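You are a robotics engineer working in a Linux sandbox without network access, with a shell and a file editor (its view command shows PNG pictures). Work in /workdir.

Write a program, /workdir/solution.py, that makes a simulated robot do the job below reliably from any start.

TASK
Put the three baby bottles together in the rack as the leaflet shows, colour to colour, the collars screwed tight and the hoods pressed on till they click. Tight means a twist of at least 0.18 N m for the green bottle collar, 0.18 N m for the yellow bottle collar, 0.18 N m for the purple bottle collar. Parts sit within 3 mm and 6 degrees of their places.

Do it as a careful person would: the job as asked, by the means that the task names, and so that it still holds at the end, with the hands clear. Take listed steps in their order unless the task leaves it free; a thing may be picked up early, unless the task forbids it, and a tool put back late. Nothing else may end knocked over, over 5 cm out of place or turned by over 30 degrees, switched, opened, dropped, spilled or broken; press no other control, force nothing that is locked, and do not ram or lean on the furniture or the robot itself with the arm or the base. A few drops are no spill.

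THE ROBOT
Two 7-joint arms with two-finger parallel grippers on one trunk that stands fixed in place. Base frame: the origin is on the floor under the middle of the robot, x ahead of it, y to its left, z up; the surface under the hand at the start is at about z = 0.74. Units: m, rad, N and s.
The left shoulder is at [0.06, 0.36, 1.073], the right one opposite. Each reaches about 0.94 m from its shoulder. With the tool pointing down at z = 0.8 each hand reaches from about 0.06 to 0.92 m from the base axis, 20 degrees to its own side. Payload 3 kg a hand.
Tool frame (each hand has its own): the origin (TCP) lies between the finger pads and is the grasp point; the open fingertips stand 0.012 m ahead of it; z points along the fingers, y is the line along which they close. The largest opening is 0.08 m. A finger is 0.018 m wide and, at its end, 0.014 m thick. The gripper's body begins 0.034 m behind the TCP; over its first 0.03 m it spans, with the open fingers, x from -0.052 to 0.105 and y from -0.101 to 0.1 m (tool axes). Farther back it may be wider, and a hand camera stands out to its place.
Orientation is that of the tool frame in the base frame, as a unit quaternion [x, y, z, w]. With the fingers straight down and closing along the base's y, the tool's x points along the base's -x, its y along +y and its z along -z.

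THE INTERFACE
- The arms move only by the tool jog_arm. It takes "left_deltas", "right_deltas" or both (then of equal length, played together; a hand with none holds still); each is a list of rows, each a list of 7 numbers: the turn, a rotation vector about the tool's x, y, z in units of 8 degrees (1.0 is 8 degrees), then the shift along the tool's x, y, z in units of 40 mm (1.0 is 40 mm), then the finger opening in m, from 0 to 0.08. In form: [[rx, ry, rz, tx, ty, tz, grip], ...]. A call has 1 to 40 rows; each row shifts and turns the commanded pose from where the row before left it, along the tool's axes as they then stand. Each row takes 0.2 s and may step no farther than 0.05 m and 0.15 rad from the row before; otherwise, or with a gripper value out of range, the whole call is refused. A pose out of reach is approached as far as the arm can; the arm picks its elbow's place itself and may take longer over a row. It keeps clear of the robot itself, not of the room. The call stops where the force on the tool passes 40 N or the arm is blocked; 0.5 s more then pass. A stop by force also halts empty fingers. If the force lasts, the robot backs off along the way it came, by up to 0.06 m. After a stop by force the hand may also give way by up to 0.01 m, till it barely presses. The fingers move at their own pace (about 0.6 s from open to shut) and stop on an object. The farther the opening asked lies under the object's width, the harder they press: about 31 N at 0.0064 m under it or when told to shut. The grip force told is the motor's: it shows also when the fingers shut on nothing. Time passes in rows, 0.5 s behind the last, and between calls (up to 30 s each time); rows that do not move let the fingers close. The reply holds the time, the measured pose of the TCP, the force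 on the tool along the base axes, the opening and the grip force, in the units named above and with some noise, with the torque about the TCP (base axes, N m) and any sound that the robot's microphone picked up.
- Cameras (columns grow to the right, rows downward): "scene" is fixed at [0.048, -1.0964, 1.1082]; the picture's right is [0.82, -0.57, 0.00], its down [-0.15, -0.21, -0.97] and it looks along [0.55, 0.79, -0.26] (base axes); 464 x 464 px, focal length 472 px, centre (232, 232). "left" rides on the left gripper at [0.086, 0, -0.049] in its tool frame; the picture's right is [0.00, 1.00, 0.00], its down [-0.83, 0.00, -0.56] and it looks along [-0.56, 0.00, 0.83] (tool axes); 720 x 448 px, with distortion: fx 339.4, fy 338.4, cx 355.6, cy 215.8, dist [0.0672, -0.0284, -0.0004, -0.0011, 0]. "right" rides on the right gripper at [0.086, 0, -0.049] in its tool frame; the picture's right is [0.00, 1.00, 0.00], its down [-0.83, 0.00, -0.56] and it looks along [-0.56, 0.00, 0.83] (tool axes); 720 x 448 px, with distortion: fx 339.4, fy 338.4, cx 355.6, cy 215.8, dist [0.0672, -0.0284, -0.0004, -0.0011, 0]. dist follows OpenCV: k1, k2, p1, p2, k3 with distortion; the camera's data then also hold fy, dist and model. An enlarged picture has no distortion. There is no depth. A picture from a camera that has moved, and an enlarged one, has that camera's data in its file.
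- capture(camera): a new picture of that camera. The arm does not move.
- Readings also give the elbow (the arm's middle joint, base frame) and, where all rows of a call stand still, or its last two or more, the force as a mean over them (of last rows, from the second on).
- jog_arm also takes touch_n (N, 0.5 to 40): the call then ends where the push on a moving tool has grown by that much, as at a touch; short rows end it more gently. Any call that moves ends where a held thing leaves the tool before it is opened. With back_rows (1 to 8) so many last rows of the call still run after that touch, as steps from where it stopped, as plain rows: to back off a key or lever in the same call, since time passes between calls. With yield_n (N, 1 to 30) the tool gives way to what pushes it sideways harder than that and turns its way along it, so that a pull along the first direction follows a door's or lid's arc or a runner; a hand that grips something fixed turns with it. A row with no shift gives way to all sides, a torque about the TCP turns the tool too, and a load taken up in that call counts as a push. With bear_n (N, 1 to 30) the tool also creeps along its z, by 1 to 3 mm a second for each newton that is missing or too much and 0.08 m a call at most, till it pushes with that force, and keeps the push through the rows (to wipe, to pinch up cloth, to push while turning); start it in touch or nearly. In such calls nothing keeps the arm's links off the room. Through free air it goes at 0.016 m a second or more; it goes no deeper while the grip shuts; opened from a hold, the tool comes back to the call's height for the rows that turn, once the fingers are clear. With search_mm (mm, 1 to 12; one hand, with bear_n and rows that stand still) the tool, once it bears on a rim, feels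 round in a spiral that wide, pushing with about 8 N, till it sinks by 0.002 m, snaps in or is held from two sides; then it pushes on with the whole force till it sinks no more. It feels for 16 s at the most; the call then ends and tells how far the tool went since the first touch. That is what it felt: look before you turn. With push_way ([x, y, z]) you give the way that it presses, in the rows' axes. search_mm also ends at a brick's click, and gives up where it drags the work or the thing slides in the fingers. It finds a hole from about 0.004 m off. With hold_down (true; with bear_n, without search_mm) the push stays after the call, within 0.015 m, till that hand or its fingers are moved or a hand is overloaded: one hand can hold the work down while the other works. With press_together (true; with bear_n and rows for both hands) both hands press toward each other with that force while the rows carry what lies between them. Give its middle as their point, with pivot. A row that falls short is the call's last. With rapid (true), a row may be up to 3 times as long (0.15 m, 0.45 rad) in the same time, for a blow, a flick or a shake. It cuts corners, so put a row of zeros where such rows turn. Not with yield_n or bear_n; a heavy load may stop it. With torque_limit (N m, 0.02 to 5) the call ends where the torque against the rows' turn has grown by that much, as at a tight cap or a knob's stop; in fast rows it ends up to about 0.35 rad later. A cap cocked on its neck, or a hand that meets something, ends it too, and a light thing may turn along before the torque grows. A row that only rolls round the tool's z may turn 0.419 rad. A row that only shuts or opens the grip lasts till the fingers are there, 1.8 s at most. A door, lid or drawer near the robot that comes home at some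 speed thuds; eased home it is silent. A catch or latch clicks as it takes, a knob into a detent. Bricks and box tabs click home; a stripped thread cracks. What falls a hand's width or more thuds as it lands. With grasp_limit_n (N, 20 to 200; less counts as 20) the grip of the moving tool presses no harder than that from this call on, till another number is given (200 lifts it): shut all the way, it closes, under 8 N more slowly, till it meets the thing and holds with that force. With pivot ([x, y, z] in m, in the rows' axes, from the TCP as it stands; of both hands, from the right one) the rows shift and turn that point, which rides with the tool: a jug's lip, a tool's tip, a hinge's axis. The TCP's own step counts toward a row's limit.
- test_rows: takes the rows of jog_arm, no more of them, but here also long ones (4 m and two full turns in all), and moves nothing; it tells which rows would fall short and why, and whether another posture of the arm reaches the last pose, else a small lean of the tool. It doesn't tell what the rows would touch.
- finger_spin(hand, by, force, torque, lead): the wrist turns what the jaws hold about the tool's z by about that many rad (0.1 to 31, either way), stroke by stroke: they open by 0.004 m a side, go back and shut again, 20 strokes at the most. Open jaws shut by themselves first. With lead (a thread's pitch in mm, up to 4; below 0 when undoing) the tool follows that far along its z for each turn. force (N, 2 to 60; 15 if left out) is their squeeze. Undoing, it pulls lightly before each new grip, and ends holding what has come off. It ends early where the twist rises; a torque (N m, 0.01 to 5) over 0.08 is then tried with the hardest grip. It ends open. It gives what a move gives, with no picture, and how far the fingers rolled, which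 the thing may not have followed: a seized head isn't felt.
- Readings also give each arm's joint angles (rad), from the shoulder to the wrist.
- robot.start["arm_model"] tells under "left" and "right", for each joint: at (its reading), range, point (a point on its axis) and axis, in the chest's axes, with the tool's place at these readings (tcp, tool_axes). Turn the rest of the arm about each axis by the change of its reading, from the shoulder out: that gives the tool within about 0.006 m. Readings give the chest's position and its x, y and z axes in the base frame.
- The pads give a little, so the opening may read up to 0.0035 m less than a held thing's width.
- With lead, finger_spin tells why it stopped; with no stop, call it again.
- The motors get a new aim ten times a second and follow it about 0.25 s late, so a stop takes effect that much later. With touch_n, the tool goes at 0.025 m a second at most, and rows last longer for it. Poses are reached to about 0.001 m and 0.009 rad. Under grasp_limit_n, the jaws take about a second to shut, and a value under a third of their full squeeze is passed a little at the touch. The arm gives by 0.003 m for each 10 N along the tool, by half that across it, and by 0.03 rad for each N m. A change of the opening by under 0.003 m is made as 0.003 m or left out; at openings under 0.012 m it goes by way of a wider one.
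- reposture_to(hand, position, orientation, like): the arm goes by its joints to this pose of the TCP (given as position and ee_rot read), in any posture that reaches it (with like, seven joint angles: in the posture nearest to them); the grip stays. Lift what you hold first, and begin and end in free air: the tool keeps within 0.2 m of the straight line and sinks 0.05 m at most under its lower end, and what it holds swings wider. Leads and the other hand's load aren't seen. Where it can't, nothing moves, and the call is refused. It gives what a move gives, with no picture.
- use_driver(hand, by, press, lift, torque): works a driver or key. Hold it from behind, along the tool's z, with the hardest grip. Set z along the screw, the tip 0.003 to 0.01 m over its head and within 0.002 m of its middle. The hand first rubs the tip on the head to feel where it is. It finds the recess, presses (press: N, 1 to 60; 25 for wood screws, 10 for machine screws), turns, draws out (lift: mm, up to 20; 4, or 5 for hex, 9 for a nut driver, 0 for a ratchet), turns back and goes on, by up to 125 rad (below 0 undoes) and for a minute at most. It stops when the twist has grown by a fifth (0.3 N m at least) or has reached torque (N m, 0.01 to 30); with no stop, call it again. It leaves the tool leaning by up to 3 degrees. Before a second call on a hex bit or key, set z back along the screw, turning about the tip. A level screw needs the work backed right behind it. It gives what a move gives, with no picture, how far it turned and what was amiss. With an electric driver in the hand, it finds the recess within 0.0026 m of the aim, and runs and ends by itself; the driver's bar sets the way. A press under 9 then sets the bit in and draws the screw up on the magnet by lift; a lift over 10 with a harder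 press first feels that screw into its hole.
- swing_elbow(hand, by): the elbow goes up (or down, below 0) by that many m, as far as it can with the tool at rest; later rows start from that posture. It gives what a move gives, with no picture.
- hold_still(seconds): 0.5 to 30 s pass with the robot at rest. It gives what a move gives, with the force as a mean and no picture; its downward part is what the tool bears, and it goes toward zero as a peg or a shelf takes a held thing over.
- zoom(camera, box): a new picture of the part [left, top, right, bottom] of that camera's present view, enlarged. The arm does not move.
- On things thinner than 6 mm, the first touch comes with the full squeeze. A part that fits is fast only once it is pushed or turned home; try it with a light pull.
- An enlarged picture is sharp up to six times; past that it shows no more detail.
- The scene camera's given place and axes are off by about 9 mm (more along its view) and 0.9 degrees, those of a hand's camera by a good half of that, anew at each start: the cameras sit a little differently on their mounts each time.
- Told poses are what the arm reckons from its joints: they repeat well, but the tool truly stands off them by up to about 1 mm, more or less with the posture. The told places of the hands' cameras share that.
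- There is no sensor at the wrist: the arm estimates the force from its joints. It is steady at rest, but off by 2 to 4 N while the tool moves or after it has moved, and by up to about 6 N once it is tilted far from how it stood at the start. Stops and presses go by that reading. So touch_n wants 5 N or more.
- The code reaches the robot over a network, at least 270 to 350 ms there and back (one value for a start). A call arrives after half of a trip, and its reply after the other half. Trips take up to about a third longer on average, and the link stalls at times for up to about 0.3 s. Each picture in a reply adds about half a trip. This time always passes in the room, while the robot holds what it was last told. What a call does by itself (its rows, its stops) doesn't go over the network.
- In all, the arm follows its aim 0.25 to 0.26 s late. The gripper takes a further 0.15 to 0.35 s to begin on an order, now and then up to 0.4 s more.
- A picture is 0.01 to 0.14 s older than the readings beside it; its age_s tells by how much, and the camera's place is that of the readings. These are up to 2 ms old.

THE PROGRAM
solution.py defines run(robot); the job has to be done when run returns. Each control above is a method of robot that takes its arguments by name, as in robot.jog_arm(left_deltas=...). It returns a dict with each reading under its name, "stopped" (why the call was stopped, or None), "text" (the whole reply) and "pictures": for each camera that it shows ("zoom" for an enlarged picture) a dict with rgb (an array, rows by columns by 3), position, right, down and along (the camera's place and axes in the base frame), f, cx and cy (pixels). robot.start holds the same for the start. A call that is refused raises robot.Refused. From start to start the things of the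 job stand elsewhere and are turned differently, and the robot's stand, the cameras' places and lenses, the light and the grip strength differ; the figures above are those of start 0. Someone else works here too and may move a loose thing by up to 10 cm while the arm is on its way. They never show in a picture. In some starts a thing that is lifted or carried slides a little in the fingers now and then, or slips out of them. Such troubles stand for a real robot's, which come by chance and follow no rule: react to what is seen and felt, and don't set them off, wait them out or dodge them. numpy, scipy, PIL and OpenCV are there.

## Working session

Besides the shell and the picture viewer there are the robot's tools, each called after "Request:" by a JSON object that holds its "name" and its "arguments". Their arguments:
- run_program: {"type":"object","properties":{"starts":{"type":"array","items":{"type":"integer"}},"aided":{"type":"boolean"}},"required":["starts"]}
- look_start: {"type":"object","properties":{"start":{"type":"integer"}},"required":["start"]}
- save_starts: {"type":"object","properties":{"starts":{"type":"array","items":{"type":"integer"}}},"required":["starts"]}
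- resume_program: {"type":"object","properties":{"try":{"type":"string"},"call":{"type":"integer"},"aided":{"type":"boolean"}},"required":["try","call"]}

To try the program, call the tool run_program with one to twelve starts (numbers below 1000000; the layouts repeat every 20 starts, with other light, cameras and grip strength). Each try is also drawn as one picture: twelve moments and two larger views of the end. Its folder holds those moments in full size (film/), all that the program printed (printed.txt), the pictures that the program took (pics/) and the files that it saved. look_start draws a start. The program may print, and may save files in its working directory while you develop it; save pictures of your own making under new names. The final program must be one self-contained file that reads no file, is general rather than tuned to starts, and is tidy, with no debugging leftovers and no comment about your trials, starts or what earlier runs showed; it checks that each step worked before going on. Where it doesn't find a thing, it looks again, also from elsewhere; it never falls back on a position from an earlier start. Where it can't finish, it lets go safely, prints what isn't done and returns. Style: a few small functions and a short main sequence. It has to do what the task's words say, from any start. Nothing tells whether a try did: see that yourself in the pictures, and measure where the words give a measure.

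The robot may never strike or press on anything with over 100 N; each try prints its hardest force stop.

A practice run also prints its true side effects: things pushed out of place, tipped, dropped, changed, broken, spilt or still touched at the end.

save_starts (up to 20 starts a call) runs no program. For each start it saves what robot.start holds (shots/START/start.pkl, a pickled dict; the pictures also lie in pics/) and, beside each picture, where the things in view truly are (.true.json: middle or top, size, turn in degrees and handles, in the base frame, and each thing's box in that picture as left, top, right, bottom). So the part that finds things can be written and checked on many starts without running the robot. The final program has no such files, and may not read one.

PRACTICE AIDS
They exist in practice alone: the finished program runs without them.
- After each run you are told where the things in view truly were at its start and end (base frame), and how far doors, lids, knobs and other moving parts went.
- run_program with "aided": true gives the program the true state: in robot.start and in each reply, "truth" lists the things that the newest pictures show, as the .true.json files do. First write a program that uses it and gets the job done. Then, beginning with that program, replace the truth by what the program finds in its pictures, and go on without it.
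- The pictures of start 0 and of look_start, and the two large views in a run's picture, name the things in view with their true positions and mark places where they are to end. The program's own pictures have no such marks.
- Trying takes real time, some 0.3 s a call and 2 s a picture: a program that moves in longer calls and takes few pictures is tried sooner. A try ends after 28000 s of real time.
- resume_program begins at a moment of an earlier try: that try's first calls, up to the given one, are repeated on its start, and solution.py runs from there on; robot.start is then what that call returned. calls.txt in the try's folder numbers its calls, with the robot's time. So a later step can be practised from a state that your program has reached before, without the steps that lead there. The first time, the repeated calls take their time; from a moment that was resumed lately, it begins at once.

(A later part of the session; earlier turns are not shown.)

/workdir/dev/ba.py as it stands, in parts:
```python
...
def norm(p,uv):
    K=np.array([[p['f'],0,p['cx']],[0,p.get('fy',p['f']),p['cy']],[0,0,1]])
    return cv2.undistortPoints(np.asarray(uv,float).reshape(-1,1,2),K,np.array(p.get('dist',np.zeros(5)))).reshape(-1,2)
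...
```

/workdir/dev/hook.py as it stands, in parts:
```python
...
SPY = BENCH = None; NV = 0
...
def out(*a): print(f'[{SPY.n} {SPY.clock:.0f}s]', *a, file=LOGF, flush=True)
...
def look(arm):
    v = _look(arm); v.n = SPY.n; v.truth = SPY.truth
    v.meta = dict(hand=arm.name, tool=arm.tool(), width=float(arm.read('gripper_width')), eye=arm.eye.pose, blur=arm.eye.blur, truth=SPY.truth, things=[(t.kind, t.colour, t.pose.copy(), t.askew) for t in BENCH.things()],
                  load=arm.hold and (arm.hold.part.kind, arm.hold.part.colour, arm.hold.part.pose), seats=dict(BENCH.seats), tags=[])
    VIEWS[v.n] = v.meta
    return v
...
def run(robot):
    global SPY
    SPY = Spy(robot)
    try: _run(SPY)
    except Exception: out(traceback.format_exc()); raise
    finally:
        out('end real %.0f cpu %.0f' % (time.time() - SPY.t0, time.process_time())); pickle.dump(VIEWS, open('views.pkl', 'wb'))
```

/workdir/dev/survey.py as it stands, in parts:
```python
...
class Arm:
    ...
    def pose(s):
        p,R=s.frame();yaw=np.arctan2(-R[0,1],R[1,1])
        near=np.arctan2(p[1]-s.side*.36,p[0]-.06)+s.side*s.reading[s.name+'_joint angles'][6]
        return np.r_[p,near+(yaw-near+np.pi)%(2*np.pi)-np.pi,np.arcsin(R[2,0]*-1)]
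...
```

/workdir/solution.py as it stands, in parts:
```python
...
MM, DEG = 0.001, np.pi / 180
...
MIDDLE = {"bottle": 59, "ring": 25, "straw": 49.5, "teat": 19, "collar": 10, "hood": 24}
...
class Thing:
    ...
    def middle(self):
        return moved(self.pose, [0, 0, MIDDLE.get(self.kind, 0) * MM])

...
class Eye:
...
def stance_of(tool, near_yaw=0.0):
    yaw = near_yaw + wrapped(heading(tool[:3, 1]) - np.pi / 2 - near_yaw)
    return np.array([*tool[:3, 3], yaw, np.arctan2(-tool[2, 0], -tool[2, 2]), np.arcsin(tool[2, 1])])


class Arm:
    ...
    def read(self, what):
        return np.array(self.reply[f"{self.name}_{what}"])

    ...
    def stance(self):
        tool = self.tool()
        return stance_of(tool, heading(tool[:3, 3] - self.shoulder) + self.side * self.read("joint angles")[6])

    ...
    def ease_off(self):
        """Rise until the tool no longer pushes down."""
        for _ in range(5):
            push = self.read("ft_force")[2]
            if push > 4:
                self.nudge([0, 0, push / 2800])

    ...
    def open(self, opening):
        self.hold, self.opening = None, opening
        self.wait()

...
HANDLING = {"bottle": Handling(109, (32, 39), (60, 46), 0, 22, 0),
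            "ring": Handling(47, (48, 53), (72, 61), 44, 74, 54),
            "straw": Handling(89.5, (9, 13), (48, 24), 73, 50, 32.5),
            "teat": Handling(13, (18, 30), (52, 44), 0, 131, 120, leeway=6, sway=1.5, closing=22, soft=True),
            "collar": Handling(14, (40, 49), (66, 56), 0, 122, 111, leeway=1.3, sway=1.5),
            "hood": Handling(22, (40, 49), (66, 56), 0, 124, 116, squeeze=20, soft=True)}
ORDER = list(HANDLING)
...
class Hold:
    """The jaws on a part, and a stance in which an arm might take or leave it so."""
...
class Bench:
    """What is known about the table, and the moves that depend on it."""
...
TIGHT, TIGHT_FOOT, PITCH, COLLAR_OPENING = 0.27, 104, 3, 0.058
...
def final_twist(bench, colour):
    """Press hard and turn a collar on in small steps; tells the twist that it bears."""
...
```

View /tmp/v.png

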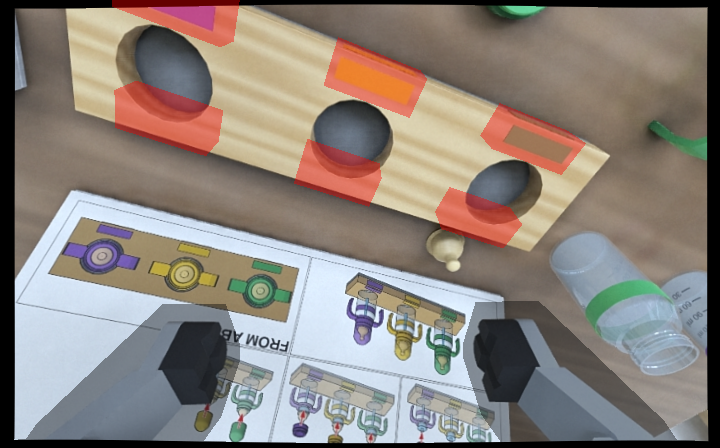

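```bash
cd /workdir && cat > dev/resume.py <<'E'

# ======== resumed experiments ========
def rebuild(robot, run, n):
    global BENCH
    M = pickle.load(open(f'/workdir/runs/{run}/views.pkl', 'rb')); m = M[max(k for k in M if k <= n)]
    first = pickle.load(open(f'/workdir/shots/{int(run.split("start")[1].split("_")[0]) % 20}/start.pkl', 'rb'))
    robot.start = {**first, **robot.start}
    b = BENCH = Bench(robot)
    T = [Thing(*t) for t in m['things']]; b.fixtures = [t for t in T if t.kind not in MIDDLE]; b.rack = b.fixtures[0]; b.seats = dict(m['seats'])
    b.fitter = b.arms[1]; load = None
    for a in b.arms:
        last = M[max(k for k in M if k <= n and M[k]['hand'] == a.name)]; a.eye = Eye(last['eye'], last['blur']); a.opening = float(a.read('gripper_width'))
        if last is m and m['load']:
            load = next(t for t in T if np.allclose(t.pose, m['load'][2])); h = HANDLING[load.kind]
            a.hold = Hold(0, np.linalg.inv(m['tool']) @ load.pose, h.openings[0] * MM, h.widths, True, 0, load, a, stance_of(m['tool'])); a.opening = h.closing * MM
    for t in sorted((t for t in T if t.kind in MIDDLE), key=lambda t: ORDER.index(t.kind)):
        next((b.stacks[c] for c, s in b.seats.items() if np.linalg.norm((t.middle() - s[:3, 3])[:2]) < .01 and t is not load), b.loose).append(t)
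    b.safe_area = cv2.convexHull(np.float32([t[2][:2, 3] for t in M[min(k for k in M if M[k]['seats'])]['things']]))
    return b
def true(name):
    return [(np.array(x['centre']) * 1000, x.get('tilt'), x['yaw']) for x in SPY.truth if name in x['name']]
def state(tag, arm, *names):
    rd = arm.read('position') * 1000, np.degrees(arm.stance()[3:]), 'F', arm.read('ft_force'), 'M', arm.read('moment') * 100, 'w %.1f' % (1000 * arm.read('gripper_width')), arm.reply['stopped']
    arm.look(); out(tag, *rd, *[true(n) for n in names])
E
cat > /tmp/x.py <<'E'
def _run(robot):
    b = rebuild(robot, '030_start97', 376); arm = b.fitter; arm.opening = 0
    collar = b.stacks['green'][-1]; collar.pose[2, 3] = b.seats['green'][2, 3] + TIGHT_FOOT * MM
    N = 'green bottle collar', 'green banded'
    out(b.seats['green'][:3, 3] * 1000, [str(t) for t in b.stacks['green']])
    jog = Arm.jog
    def spy(a, rows, **k):
        r = jog(a, rows, **k); state(f'jog {len(rows)} {k} open {a.opening}', a, *N); return r
    state('begin', arm, *N)
    Arm.jog = spy
    arm.ease_off(); arm.open(COLLAR_OPENING)
    try: out('twist', final_twist(b, 'green'))
    except Trouble as t: out(t)
E
cat src/*.py dev/hook.py dev/resume.py /tmp/x.py > solution.py; python -m py_compile solution.py
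```

```text
(no output)
```

Request:
{"name": "resume_program", "arguments": {"try": "030_start97", "call": 400, "aided": true}}

```text
start 97: the program ran to its end; ended at 798 s after 43 calls; force stops 0; side effects: none; picture: runs/031_start97/film.png
truly, at the start (base frame, m): green banded baby bottle middle [0.722, 0.079, 0.799], turned -150.0 degrees; green handle ring middle [0.603, 0.0, 0.765], turned 177.0 degrees; vent straw middle [0.704, -0.619, 0.752], turned -178.0 degrees; bottle teat middle [0.49, -0.205, 0.759], turned 50.0 degrees; yellow banded baby bottle middle [0.636, 0.168, 0.799], turned 95.0 degrees; yellow handle ring middle [0.873, 0.096, 0.765], turned -131.0 degrees; vent straw middle [0.862, -0.596, 0.752], turned 140.0 degrees; bottle teat middle [0.611, -0.227, 0.759], turned -53.0 degrees; purple banded baby bottle middle [0.548, 0.239, 0.799], turned -15.0 degrees; purple handle ring middle [0.611, 0.09, 0.765], turned -6.0 degrees; vent straw middle [0.601, -0.637, 0.752], turned -90.0 degrees; bottle teat middle [0.471, -0.409, 0.759], turned 104.0 degrees; green bottle collar middle [0.546, -0.128, 0.75], turned 62.0 degrees; green bottle hood middle [0.535, -0.335, 0.764], turned -20.0 degrees; yellow bottle collar middle [0.776, -0.006, 0.75], turned 18.0 degrees; yellow bottle hood middle [0.665, -0.74, 0.764], turned 105.0 degrees
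truly, at the end (base frame, m): green banded baby bottle middle [0.742, -0.124, 0.807], turned 106.0 degrees; green handle ring middle [0.743, -0.123, 0.827], turned 145.0 degrees; vent straw middle [0.742, -0.249, 0.83], turned 168.0 degrees; bottle teat middle [0.743, -0.249, 0.887], turned 68.0 degrees; yellow banded baby bottle middle [0.742, -0.249, 0.807], turned 48.0 degrees; yellow handle ring middle [0.742, -0.249, 0.827], turned -90.0 degrees; vent straw middle [0.741, -0.375, 0.83], turned 118.0 degrees; bottle teat middle [0.742, -0.124, 0.887], turned 141.0 degrees; purple banded baby bottle middle [0.741, -0.376, 0.807], turned -70.0 degrees; purple handle ring middle [0.741, -0.375, 0.827], turned -91.0 degrees; vent straw middle [0.742, -0.124, 0.83], turned 174.0 degrees; bottle teat middle [0.741, -0.375, 0.887], turned 107.0 degrees; green bottle collar middle [0.742, -0.124, 0.862], turned 92.0 degrees; green bottle hood middle [0.535, -0.335, 0.764], turned -20.0 degrees; yellow bottle collar middle [0.8, -0.014, 0.75], turned 26.0 degrees; yellow bottle hood middle [0.665, -0.74, 0.764], turned 105.0 degrees
```

```bash
cd /workdir; cut -c1-330 runs/031_start97/log.txt | sed 's/array//g'
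```

```text
[0 0s] [ 741.9 -125.6  748. ] ['green bottle', 'green ring', 'blue straw', 'beige teat', 'green collar']
[1 0s] begin [ 742.9 -124.3  875.4] [-88.1  -0.1   0.4] F [-0.7 -2.6 14.1] M [29. 42. -6.] w 41.3 None [(([ 743., -124.,  861.]), 0, 167.0)] [(([ 743., -124.,  806.]), 0, 173.0)]
[3 758s] jog 1 {} open 0 [ 742.6 -124.9  875.9] [-88.1  -0.2   0.5] F [0.8 0.  6.1] M [ 27.  32. -16.] w 41.3 None [(([ 743., -124.,  861.]), 0, 167.0)] [(([ 743., -124.,  806.]), 0, 173.0)]
[5 759s] jog 1 {} open 0 [ 742.6 -124.8  876.2] [-88.1  -0.2   0.5] F [ 1.5 -0.4  3.3] M [ 27.  26. -15.] w 41.3 None [(([ 743., -124.,  862.]), 0, 167.0)] [(([ 743., -124.,  807.]), 0, 173.0)]
[7 762s] jog 1 {} open 0.058 [ 742.5 -124.6  876.9] [-88.1  -0.2   0.5] F [ 1.2 -0.9 -1.1] M [ 23.  24. -15.] w 58.2 None [(([ 742., -124.,  862.]), 0, 167.0)] [(([ 742., -124.,  807.]), 0, 173.0)]
[9 765s] jog 5 {} open 0.058 [ 742.2 -125.3  874.8] [11.7  0.3 -0. ] F [ 1.  -0.7 -0.6] M [  0.  13. -12.] w 58.2 None [(([ 742., -124.,  862.]), 0, 167.0)] [(([ 742., -124.,  807.]), 0, 173.0)]
[11 766s] jog 1 {} open 0.058 [ 742.  -126.4  879.5] [11.2 -0.1  0.4] F [ 1.2  0.1 -0.1] M [  5.  12. -26.] w 58.2 None [(([ 742., -124.,  862.]), 0, 167.0)] [(([ 742., -124.,  807.]), 0, 173.0)]
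[13 768s] jog 1 {} open 0.058 [ 742.2 -125.3  878.4] [11.2 -0.1  0.2] F [ 0.9 -0.8 -0.3] M [ 15.   3. -18.] w 58.2 None [(([ 742., -124.,  862.]), 0, 167.0)] [(([ 742., -124.,  807.]), 0, 173.0)]
[15 770s] jog 1 {'grasp_limit_n': 200} open 0.0 [ 742.2 -125.4  878.5] [10.9 -0.1  0.2] F [ 0.8 -1.   0.2] M [  9.   6. -13.] w 41.8 None [(([ 742., -125.,  863.]), 0, 167.0)] [(([ 742., -125.,  807.]), 0, 173.0)]
[17 772s] jog 4 {'bear_n': 12} open 0.0 [ 742.5 -124.5  876.6] [10.9  0.3 -0. ] F [ 0.2 -1.1  9.8] M [  0.  13. -11.] w 41.8 None [(([ 743., -124.,  861.]), 0, 167.0)] [(([ 743., -124.,  806.]), 0, 173.0)]
[19 775s] jog 4 {'bear_n': 18} open 0.0 [ 743.2 -124.   876.6] [10.8  0.5  0.1] F [-3.1 -2.5 19. ] M [  2.  22. -15.] w 41.8 None [(([ 743., -124.,  861.]), 0, 167.0)] [(([ 743., -124.,  806.]), 0, 173.0)]
[21 778s] jog 9 {'bear_n': 22} open 0.0 [ 743.8 -125.1  874.9] [-38.2   0.2   0.1] F [-2.8 -3.5 22. ] M [-8. 17. 26.] w 41.3 None [(([ 742., -124.,  861.]), 0, 127.0)] [(([ 742., -124.,  806.]), 0, 140.0)]
[23 780s] jog 1 {'bear_n': 22} open 0.0 [ 743.6 -125.5  874.9] [-43.2  -0.   -0. ] F [-3.4 -2.9 22.5] M [-2. 30. 51.] w 41.3 None [(([ 742., -124.,  861.]), 0, 122.0)] [(([ 742., -124.,  806.]), 0, 135.0)]
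[25 781s] jog 1 {'bear_n': 22} open 0.0 [ 742.9 -125.4  874.8] [-48.2   0.2  -0.1] F [-5.2 -3.7 23.4] M [-3. 15. 42.] w 41.3 None [(([ 742., -124.,  861.]), 0, 117.0)] [(([ 741., -124.,  806.]), 0, 131.0)]
[27 783s] jog 1 {'bear_n': 22} open 0.0 [ 742.4 -125.2  874.7] [-53.4   0.1   0.1] F [-4.5 -3.8 22.8] M [-2. 54. 22.] w 41.3 None [(([ 741., -123.,  861.]), 0, 112.0)] [(([ 741., -123.,  806.]), 0, 126.0)]
[29 784s] jog 1 {'bear_n': 22} open 0.0 [ 742.8 -125.1  874.8] [-57.9   0.   -0.3] F [-6.5 -3.7 24.7] M [-10.  32.  48.] w 41.3 None [(([ 742., -123.,  861.]), 1, 107.0)] [(([ 741., -123.,  806.]), 1, 121.0)]
[31 786s] jog 1 {'bear_n': 22} open 0.0 [ 742.7 -125.2  874.8] [-63.1   0.1  -0.4] F [-6.2 -4.5 21.8] M [-6. 42. 30.] w 41.3 None [(([ 742., -123.,  861.]), 0, 102.0)] [(([ 741., -124.,  806.]), 1, 116.0)]
[33 788s] jog 1 {'bear_n': 22} open 0.0 [ 742.9 -125.4  874.9] [-68.    0.1  -0.3] F [-5.1 -5.3 21.5] M [ 7. 57. 28.] w 41.3 None [(([ 742., -123.,  861.]), 1, 97.0)] [(([ 742., -124.,  806.]), 1, 111.0)]
[35 789s] jog 1 {'bear_n': 22} open 0.0 [ 742.6 -125.4  874.9] [-73.2  -0.   -0.3] F [-7.8 -5.6 22.2] M [-22.  54.  51.] w 41.3 None [(([ 742., -123.,  861.]), 0, 92.0)] [(([ 741., -123.,  806.]), 0, 106.0)]
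[35 789s] stroke green turned 84 [51. 42. 22. 48. 30. 28. 51.] left 0.0 [ 742.6 -125.4  874.9] [-7.8 -5.6 22.2] w 41.3
[37 791s] jog 1 {} open 0.0 [ 743.1 -125.4  875. ] [-73.9   0.    0.2] F [ 1.5 -4.3 10.8] M [  7.  31. -15.] w 41.3 None [(([ 743., -123.,  861.]), 0, 92.0)] [(([ 742., -123.,  806.]), 0, 106.0)]
[39 792s] jog 1 {} open 0.0 [ 742.8 -125.3  875.8] [-74.    0.1   0.2] F [ 2.3 -2.2  5.2] M [ 10.   6. -24.] w 41.3 None [(([ 742., -123.,  861.]), 0, 92.0)] [(([ 742., -123.,  806.]), 0, 106.0)]
[41 794s] jog 1 {} open 0.0 [ 743.1 -125.3  876.2] [-73.9   0.    0. ] F [ 0.7 -1.4  2.2] M [  0.  10. -21.] w 41.3 None [(([ 742., -123.,  862.]), 0, 92.0)] [(([ 742., -123.,  807.]), 0, 106.0)]
[43 797s] jog 1 {} open 0.058 [ 743.1 -125.   876.6] [-73.9   0.    0.2] F [ 0.8 -0.5 -2.6] M [  4.  20. -17.] w 58.2 None [(([ 742., -124.,  862.]), 0, 92.0)] [(([ 742., -124.,  807.]), 0, 106.0)]
[43 797s] twist 0.3885714285714285
[43 797s] end real 144 cpu 2
```

```bash
cd /workdir && cat > /tmp/x.py <<'E'
def _run(robot):
    b = rebuild(robot, '030_start97', 376); arm = b.fitter
    out(robot.start['text'][:900])
    state('begin', arm, 'green bottle collar', 'green banded', 'green handle')
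    robot.capture(camera='scene')
E
cat src/*.py dev/hook.py dev/resume.py /tmp/x.py > solution.py; python -m py_compile solution.py
```

```text
(no output)
```

Request:
{"name": "resume_program", "arguments": {"try": "030_start97", "call": 404, "aided": true}}

```text
start 97: the program ran to its end; ended at 763 s after 2 calls; force stops 0; side effects: bb collar green is still touched; bb bottle purple does not stay where it was left; bb handles purple does not stay where it was left; bb collar green does not stay where it was left; bb handles yellow does not stay where it was left; bb vent1 does not stay where it was left; picture: runs/032_start97/film.png
truly, at the start (base frame, m): green banded baby bottle middle [0.722, 0.079, 0.799], turned -150.0 degrees; green handle ring middle [0.603, 0.0, 0.765], turned 177.0 degrees; vent straw middle [0.704, -0.619, 0.752], turned -178.0 degrees; bottle teat middle [0.49, -0.205, 0.759], turned 50.0 degrees; yellow banded baby bottle middle [0.636, 0.168, 0.799], turned 95.0 degrees; yellow handle ring middle [0.873, 0.096, 0.765], turned -131.0 degrees; vent straw middle [0.862, -0.596, 0.752], turned 140.0 degrees; bottle teat middle [0.611, -0.227, 0.759], turned -53.0 degrees; purple banded baby bottle middle [0.548, 0.239, 0.799], turned -15.0 degrees; purple handle ring middle [0.611, 0.09, 0.765], turned -6.0 degrees; vent straw middle [0.601, -0.637, 0.752], turned -90.0 degrees; bottle teat middle [0.471, -0.409, 0.759], turned 104.0 degrees; green bottle collar middle [0.546, -0.128, 0.75], turned 62.0 degrees; green bottle hood middle [0.535, -0.335, 0.764], turned -20.0 degrees; yellow bottle collar middle [0.776, -0.006, 0.75], turned 18.0 degrees; yellow bottle hood middle [0.665, -0.74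, 0.764], turned 105.0 degrees
truly, at the end (base frame, m): green banded baby bottle middle [0.755, -0.13, 0.812], turned 179.0 degrees; green handle ring middle [0.76, -0.132, 0.831], turned -143.0 degrees; vent straw middle [0.747, -0.249, 0.833], turned 168.0 degrees; bottle teat middle [0.751, -0.249, 0.889], turned 68.0 degrees; yellow banded baby bottle middle [0.746, -0.249, 0.809], turned 48.0 degrees; yellow handle ring middle [0.747, -0.25, 0.829], turned -90.0 degrees; vent straw middle [0.746, -0.375, 0.833], turned 118.0 degrees; bottle teat middle [0.775, -0.139, 0.888], turned -145.0 degrees; purple banded baby bottle middle [0.744, -0.376, 0.809], turned -70.0 degrees; purple handle ring middle [0.746, -0.376, 0.829], turned -91.0 degrees; vent straw middle [0.761, -0.133, 0.834], turned -114.0 degrees; bottle teat middle [0.749, -0.375, 0.889], turned 107.0 degrees; green bottle collar middle [0.769, -0.137, 0.865], turned 174.0 degrees; green bottle hood middle [0.535, -0.335, 0.764], turned -20.0 degrees; yellow bottle collar middle [0.8, -0.014, 0.75], turned 26.0 degrees; yellow bottle hood middle [0.665, -0.74, 0.764], turned 105.0 degrees
```

```bash
cd /workdir; cut -c1-600 runs/032_start97/log.txt | sed 's/array//g'; ls runs/032_start97/pics runs/032_start97/film; python - <<'E'
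import cv2,glob,numpy as np
fs=sorted(glob.glob('/workdir/runs/032_start97/pics/*.png'))
ims=[cv2.imread(f) for f in fs[-2:]]
ims=[cv2.resize(i,None,fx=700/i.shape[0],fy=700/i.shape[0]) for i in ims]
cv2.imwrite('/tmp/v.png',np.hstack(ims))
E
```

```text
[0 0s] clock: 761.5
left_position: [0.3605, 0.5811, 1.1189]
left_ee_rot: [0.001, 1.0, -0.002, -0.001]
left_ft_force: [0.0, 0.4, 1.5]
left_moment: [-0.15, 0.05, -0.08]
left_gripper_width: 0.0721
left_gripper_force: 0.1
left_joint angles: [-2.555, 1.066, 2.248, 2.438, -0.749, 1.559, 0.056]
left_elbow: [-0.1141, 0.5531, 1.271]
right_position: [0.7418, -0.1263, 0.8811]
right_ee_rot: [-0.099, 0.995, -0.006, 0.004]
right_ft_force: [-5.4, -4.1, 10.4]
right_moment: [-0.59, -0.08, -0.32]
right_gripper_width: 0.0587
right_gripper_force: 1.6
right_joint angles: [0.066, 0.777, 0.344, 1.457, -0.309, 0.956, 0.3]
right_elbow: [0.3349, -0.3141, 1.244]
right joints allow a turn about the tool's z of: [2.269, -4.189]
chest position: [-0.0004, 0.0, 1.0731]
chest axes: [[1.0, 0.0, 0.0004], [0.0, 1.0, 0.0], [-0.0004, 0.0, 1.0]]
[1 0s] begin [ 741.8 -126.3  881.1] [11.4  0.4 -0.7] F [-5.4 -4.1 10.4] M [-59.  -8. -32.] w 58.7 None [(([ 769., -137.,  865.]), 16, 173.0)] [(([ 755., -131.,  812.]), 16, 179.0)] [(([ 760., -132.,  831.]), 16, -143.0)]
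[2 0s] end real 4 cpu 1
runs/032_start97/film:
00_751s.png
01_751s.png
02_751s.png
03_762s.png
04_762s.png
05_762s.png
06_762s.png
07_762s.png
08_762s.png
09_763s.png
10_763s.png
11_763s.png

runs/032_start97/pics:
456_right.json
456_right.png
457_scene.json
457_scene.png
```

View /tmp/v.png

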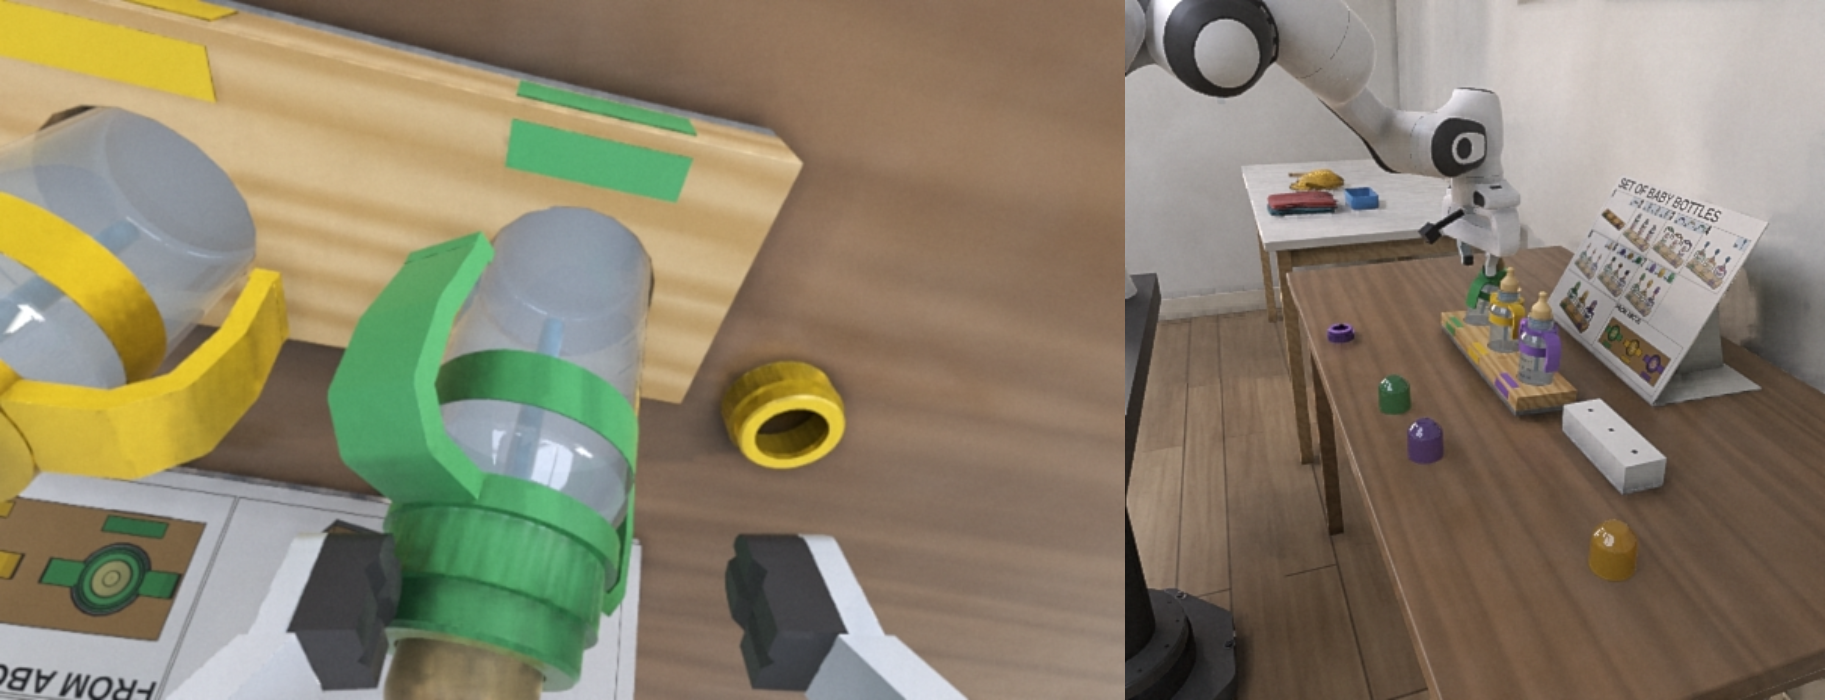

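Request:
{"name": "resume_program", "arguments": {"try": "030_start97", "call": 403, "aided": true}}

```text
start 97: the program ran to its end; ended at 761 s after 2 calls; force stops 0; side effects: bb collar green is still touched; picture: runs/033_start97/film.png
truly, at the start (base frame, m): green banded baby bottle middle [0.722, 0.079, 0.799], turned -150.0 degrees; green handle ring middle [0.603, 0.0, 0.765], turned 177.0 degrees; vent straw middle [0.704, -0.619, 0.752], turned -178.0 degrees; bottle teat middle [0.49, -0.205, 0.759], turned 50.0 degrees; yellow banded baby bottle middle [0.636, 0.168, 0.799], turned 95.0 degrees; yellow handle ring middle [0.873, 0.096, 0.765], turned -131.0 degrees; vent straw middle [0.862, -0.596, 0.752], turned 140.0 degrees; bottle teat middle [0.611, -0.227, 0.759], turned -53.0 degrees; purple banded baby bottle middle [0.548, 0.239, 0.799], turned -15.0 degrees; purple handle ring middle [0.611, 0.09, 0.765], turned -6.0 degrees; vent straw middle [0.601, -0.637, 0.752], turned -90.0 degrees; bottle teat middle [0.471, -0.409, 0.759], turned 104.0 degrees; green bottle collar middle [0.546, -0.128, 0.75], turned 62.0 degrees; green bottle hood middle [0.535, -0.335, 0.764], turned -20.0 degrees; yellow bottle collar middle [0.776, -0.006, 0.75], turned 18.0 degrees; yellow bottle hood middle [0.665, -0.74, 0.764], turned 105.0 degrees
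truly, at the end (base frame, m): green banded baby bottle middle [0.738, -0.125, 0.808], turned 172.0 degrees; green handle ring middle [0.737, -0.124, 0.828], turned -150.0 degrees; vent straw middle [0.742, -0.249, 0.83], turned 168.0 degrees; bottle teat middle [0.743, -0.249, 0.887], turned 68.0 degrees; yellow banded baby bottle middle [0.742, -0.249, 0.807], turned 48.0 degrees; yellow handle ring middle [0.742, -0.25, 0.827], turned -90.0 degrees; vent straw middle [0.741, -0.375, 0.83], turned 118.0 degrees; bottle teat middle [0.733, -0.125, 0.887], turned -152.0 degrees; purple banded baby bottle middle [0.741, -0.376, 0.807], turned -70.0 degrees; purple handle ring middle [0.741, -0.376, 0.827], turned -91.0 degrees; vent straw middle [0.737, -0.125, 0.831], turned -120.0 degrees; bottle teat middle [0.741, -0.375, 0.887], turned 107.0 degrees; green bottle collar middle [0.735, -0.125, 0.863], turned 167.0 degrees; green bottle hood middle [0.535, -0.335, 0.764], turned -20.0 degrees; yellow bottle collar middle [0.8, -0.014, 0.75], turned 26.0 degrees; yellow bottle hood middle [0.665, -0.74, 0.764], turned 105.0 degrees
```

```bash
cd /workdir; cut -c1-600 runs/033_start97/log.txt | sed 's/array//g' | grep -v left_; python - <<'E'
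import cv2,glob,numpy as np
a=cv2.imread(sorted(glob.glob('/workdir/runs/033_start97/pics/*right.png'))[-1])
b=cv2.imread(sorted(glob.glob('/workdir/runs/031_start97/pics/*right.png'))[3])
cv2.imwrite('/tmp/v.png',np.vstack([cv2.resize(i[230:448,130:590],None,fx=3,fy=3,interpolation=cv2.INTER_CUBIC) for i in (a,b)]))
E
```

```text
[0 0s] clock: 759.5
right_position: [0.7424, -0.125, 0.8762]
right_ee_rot: [0.696, 0.718, 0.002, 0.0]
right_ft_force: [0.4, -1.3, 3.0]
right_mean force: [1.23, -0.4, 3.2]
right_moment: [0.38, 0.24, -0.08]
right_gripper_width: 0.0582
right_gripper_force: 0.0
right_joint angles: [0.283, 0.754, 0.063, 1.463, -0.052, 0.923, 1.899]
right_elbow: [0.3239, -0.278, 1.247]
right joints allow a turn about the tool's z of: [0.524, -5.934]
chest position: [-0.0001, 0.0, 1.0731]
chest axes: [[1.0, 0.0, 0.0001], [0.0, 1.0, 0.0], [-0.0001, 0.0, 1.0]]
[1 0s] begin [ 742.4 -125.   876.2] [-88.2  -0.2   0.2] F [ 0.4 -1.3  3. ] M [38. 24. -8.] w 58.2 None [(([ 735., -125.,  863.]), 4, 167.0)] [(([ 738., -125.,  808.]), 4, 172.0)] [(([ 737., -124.,  828.]), 4, -150.0)]
[2 0s] end real 4 cpu 1
```

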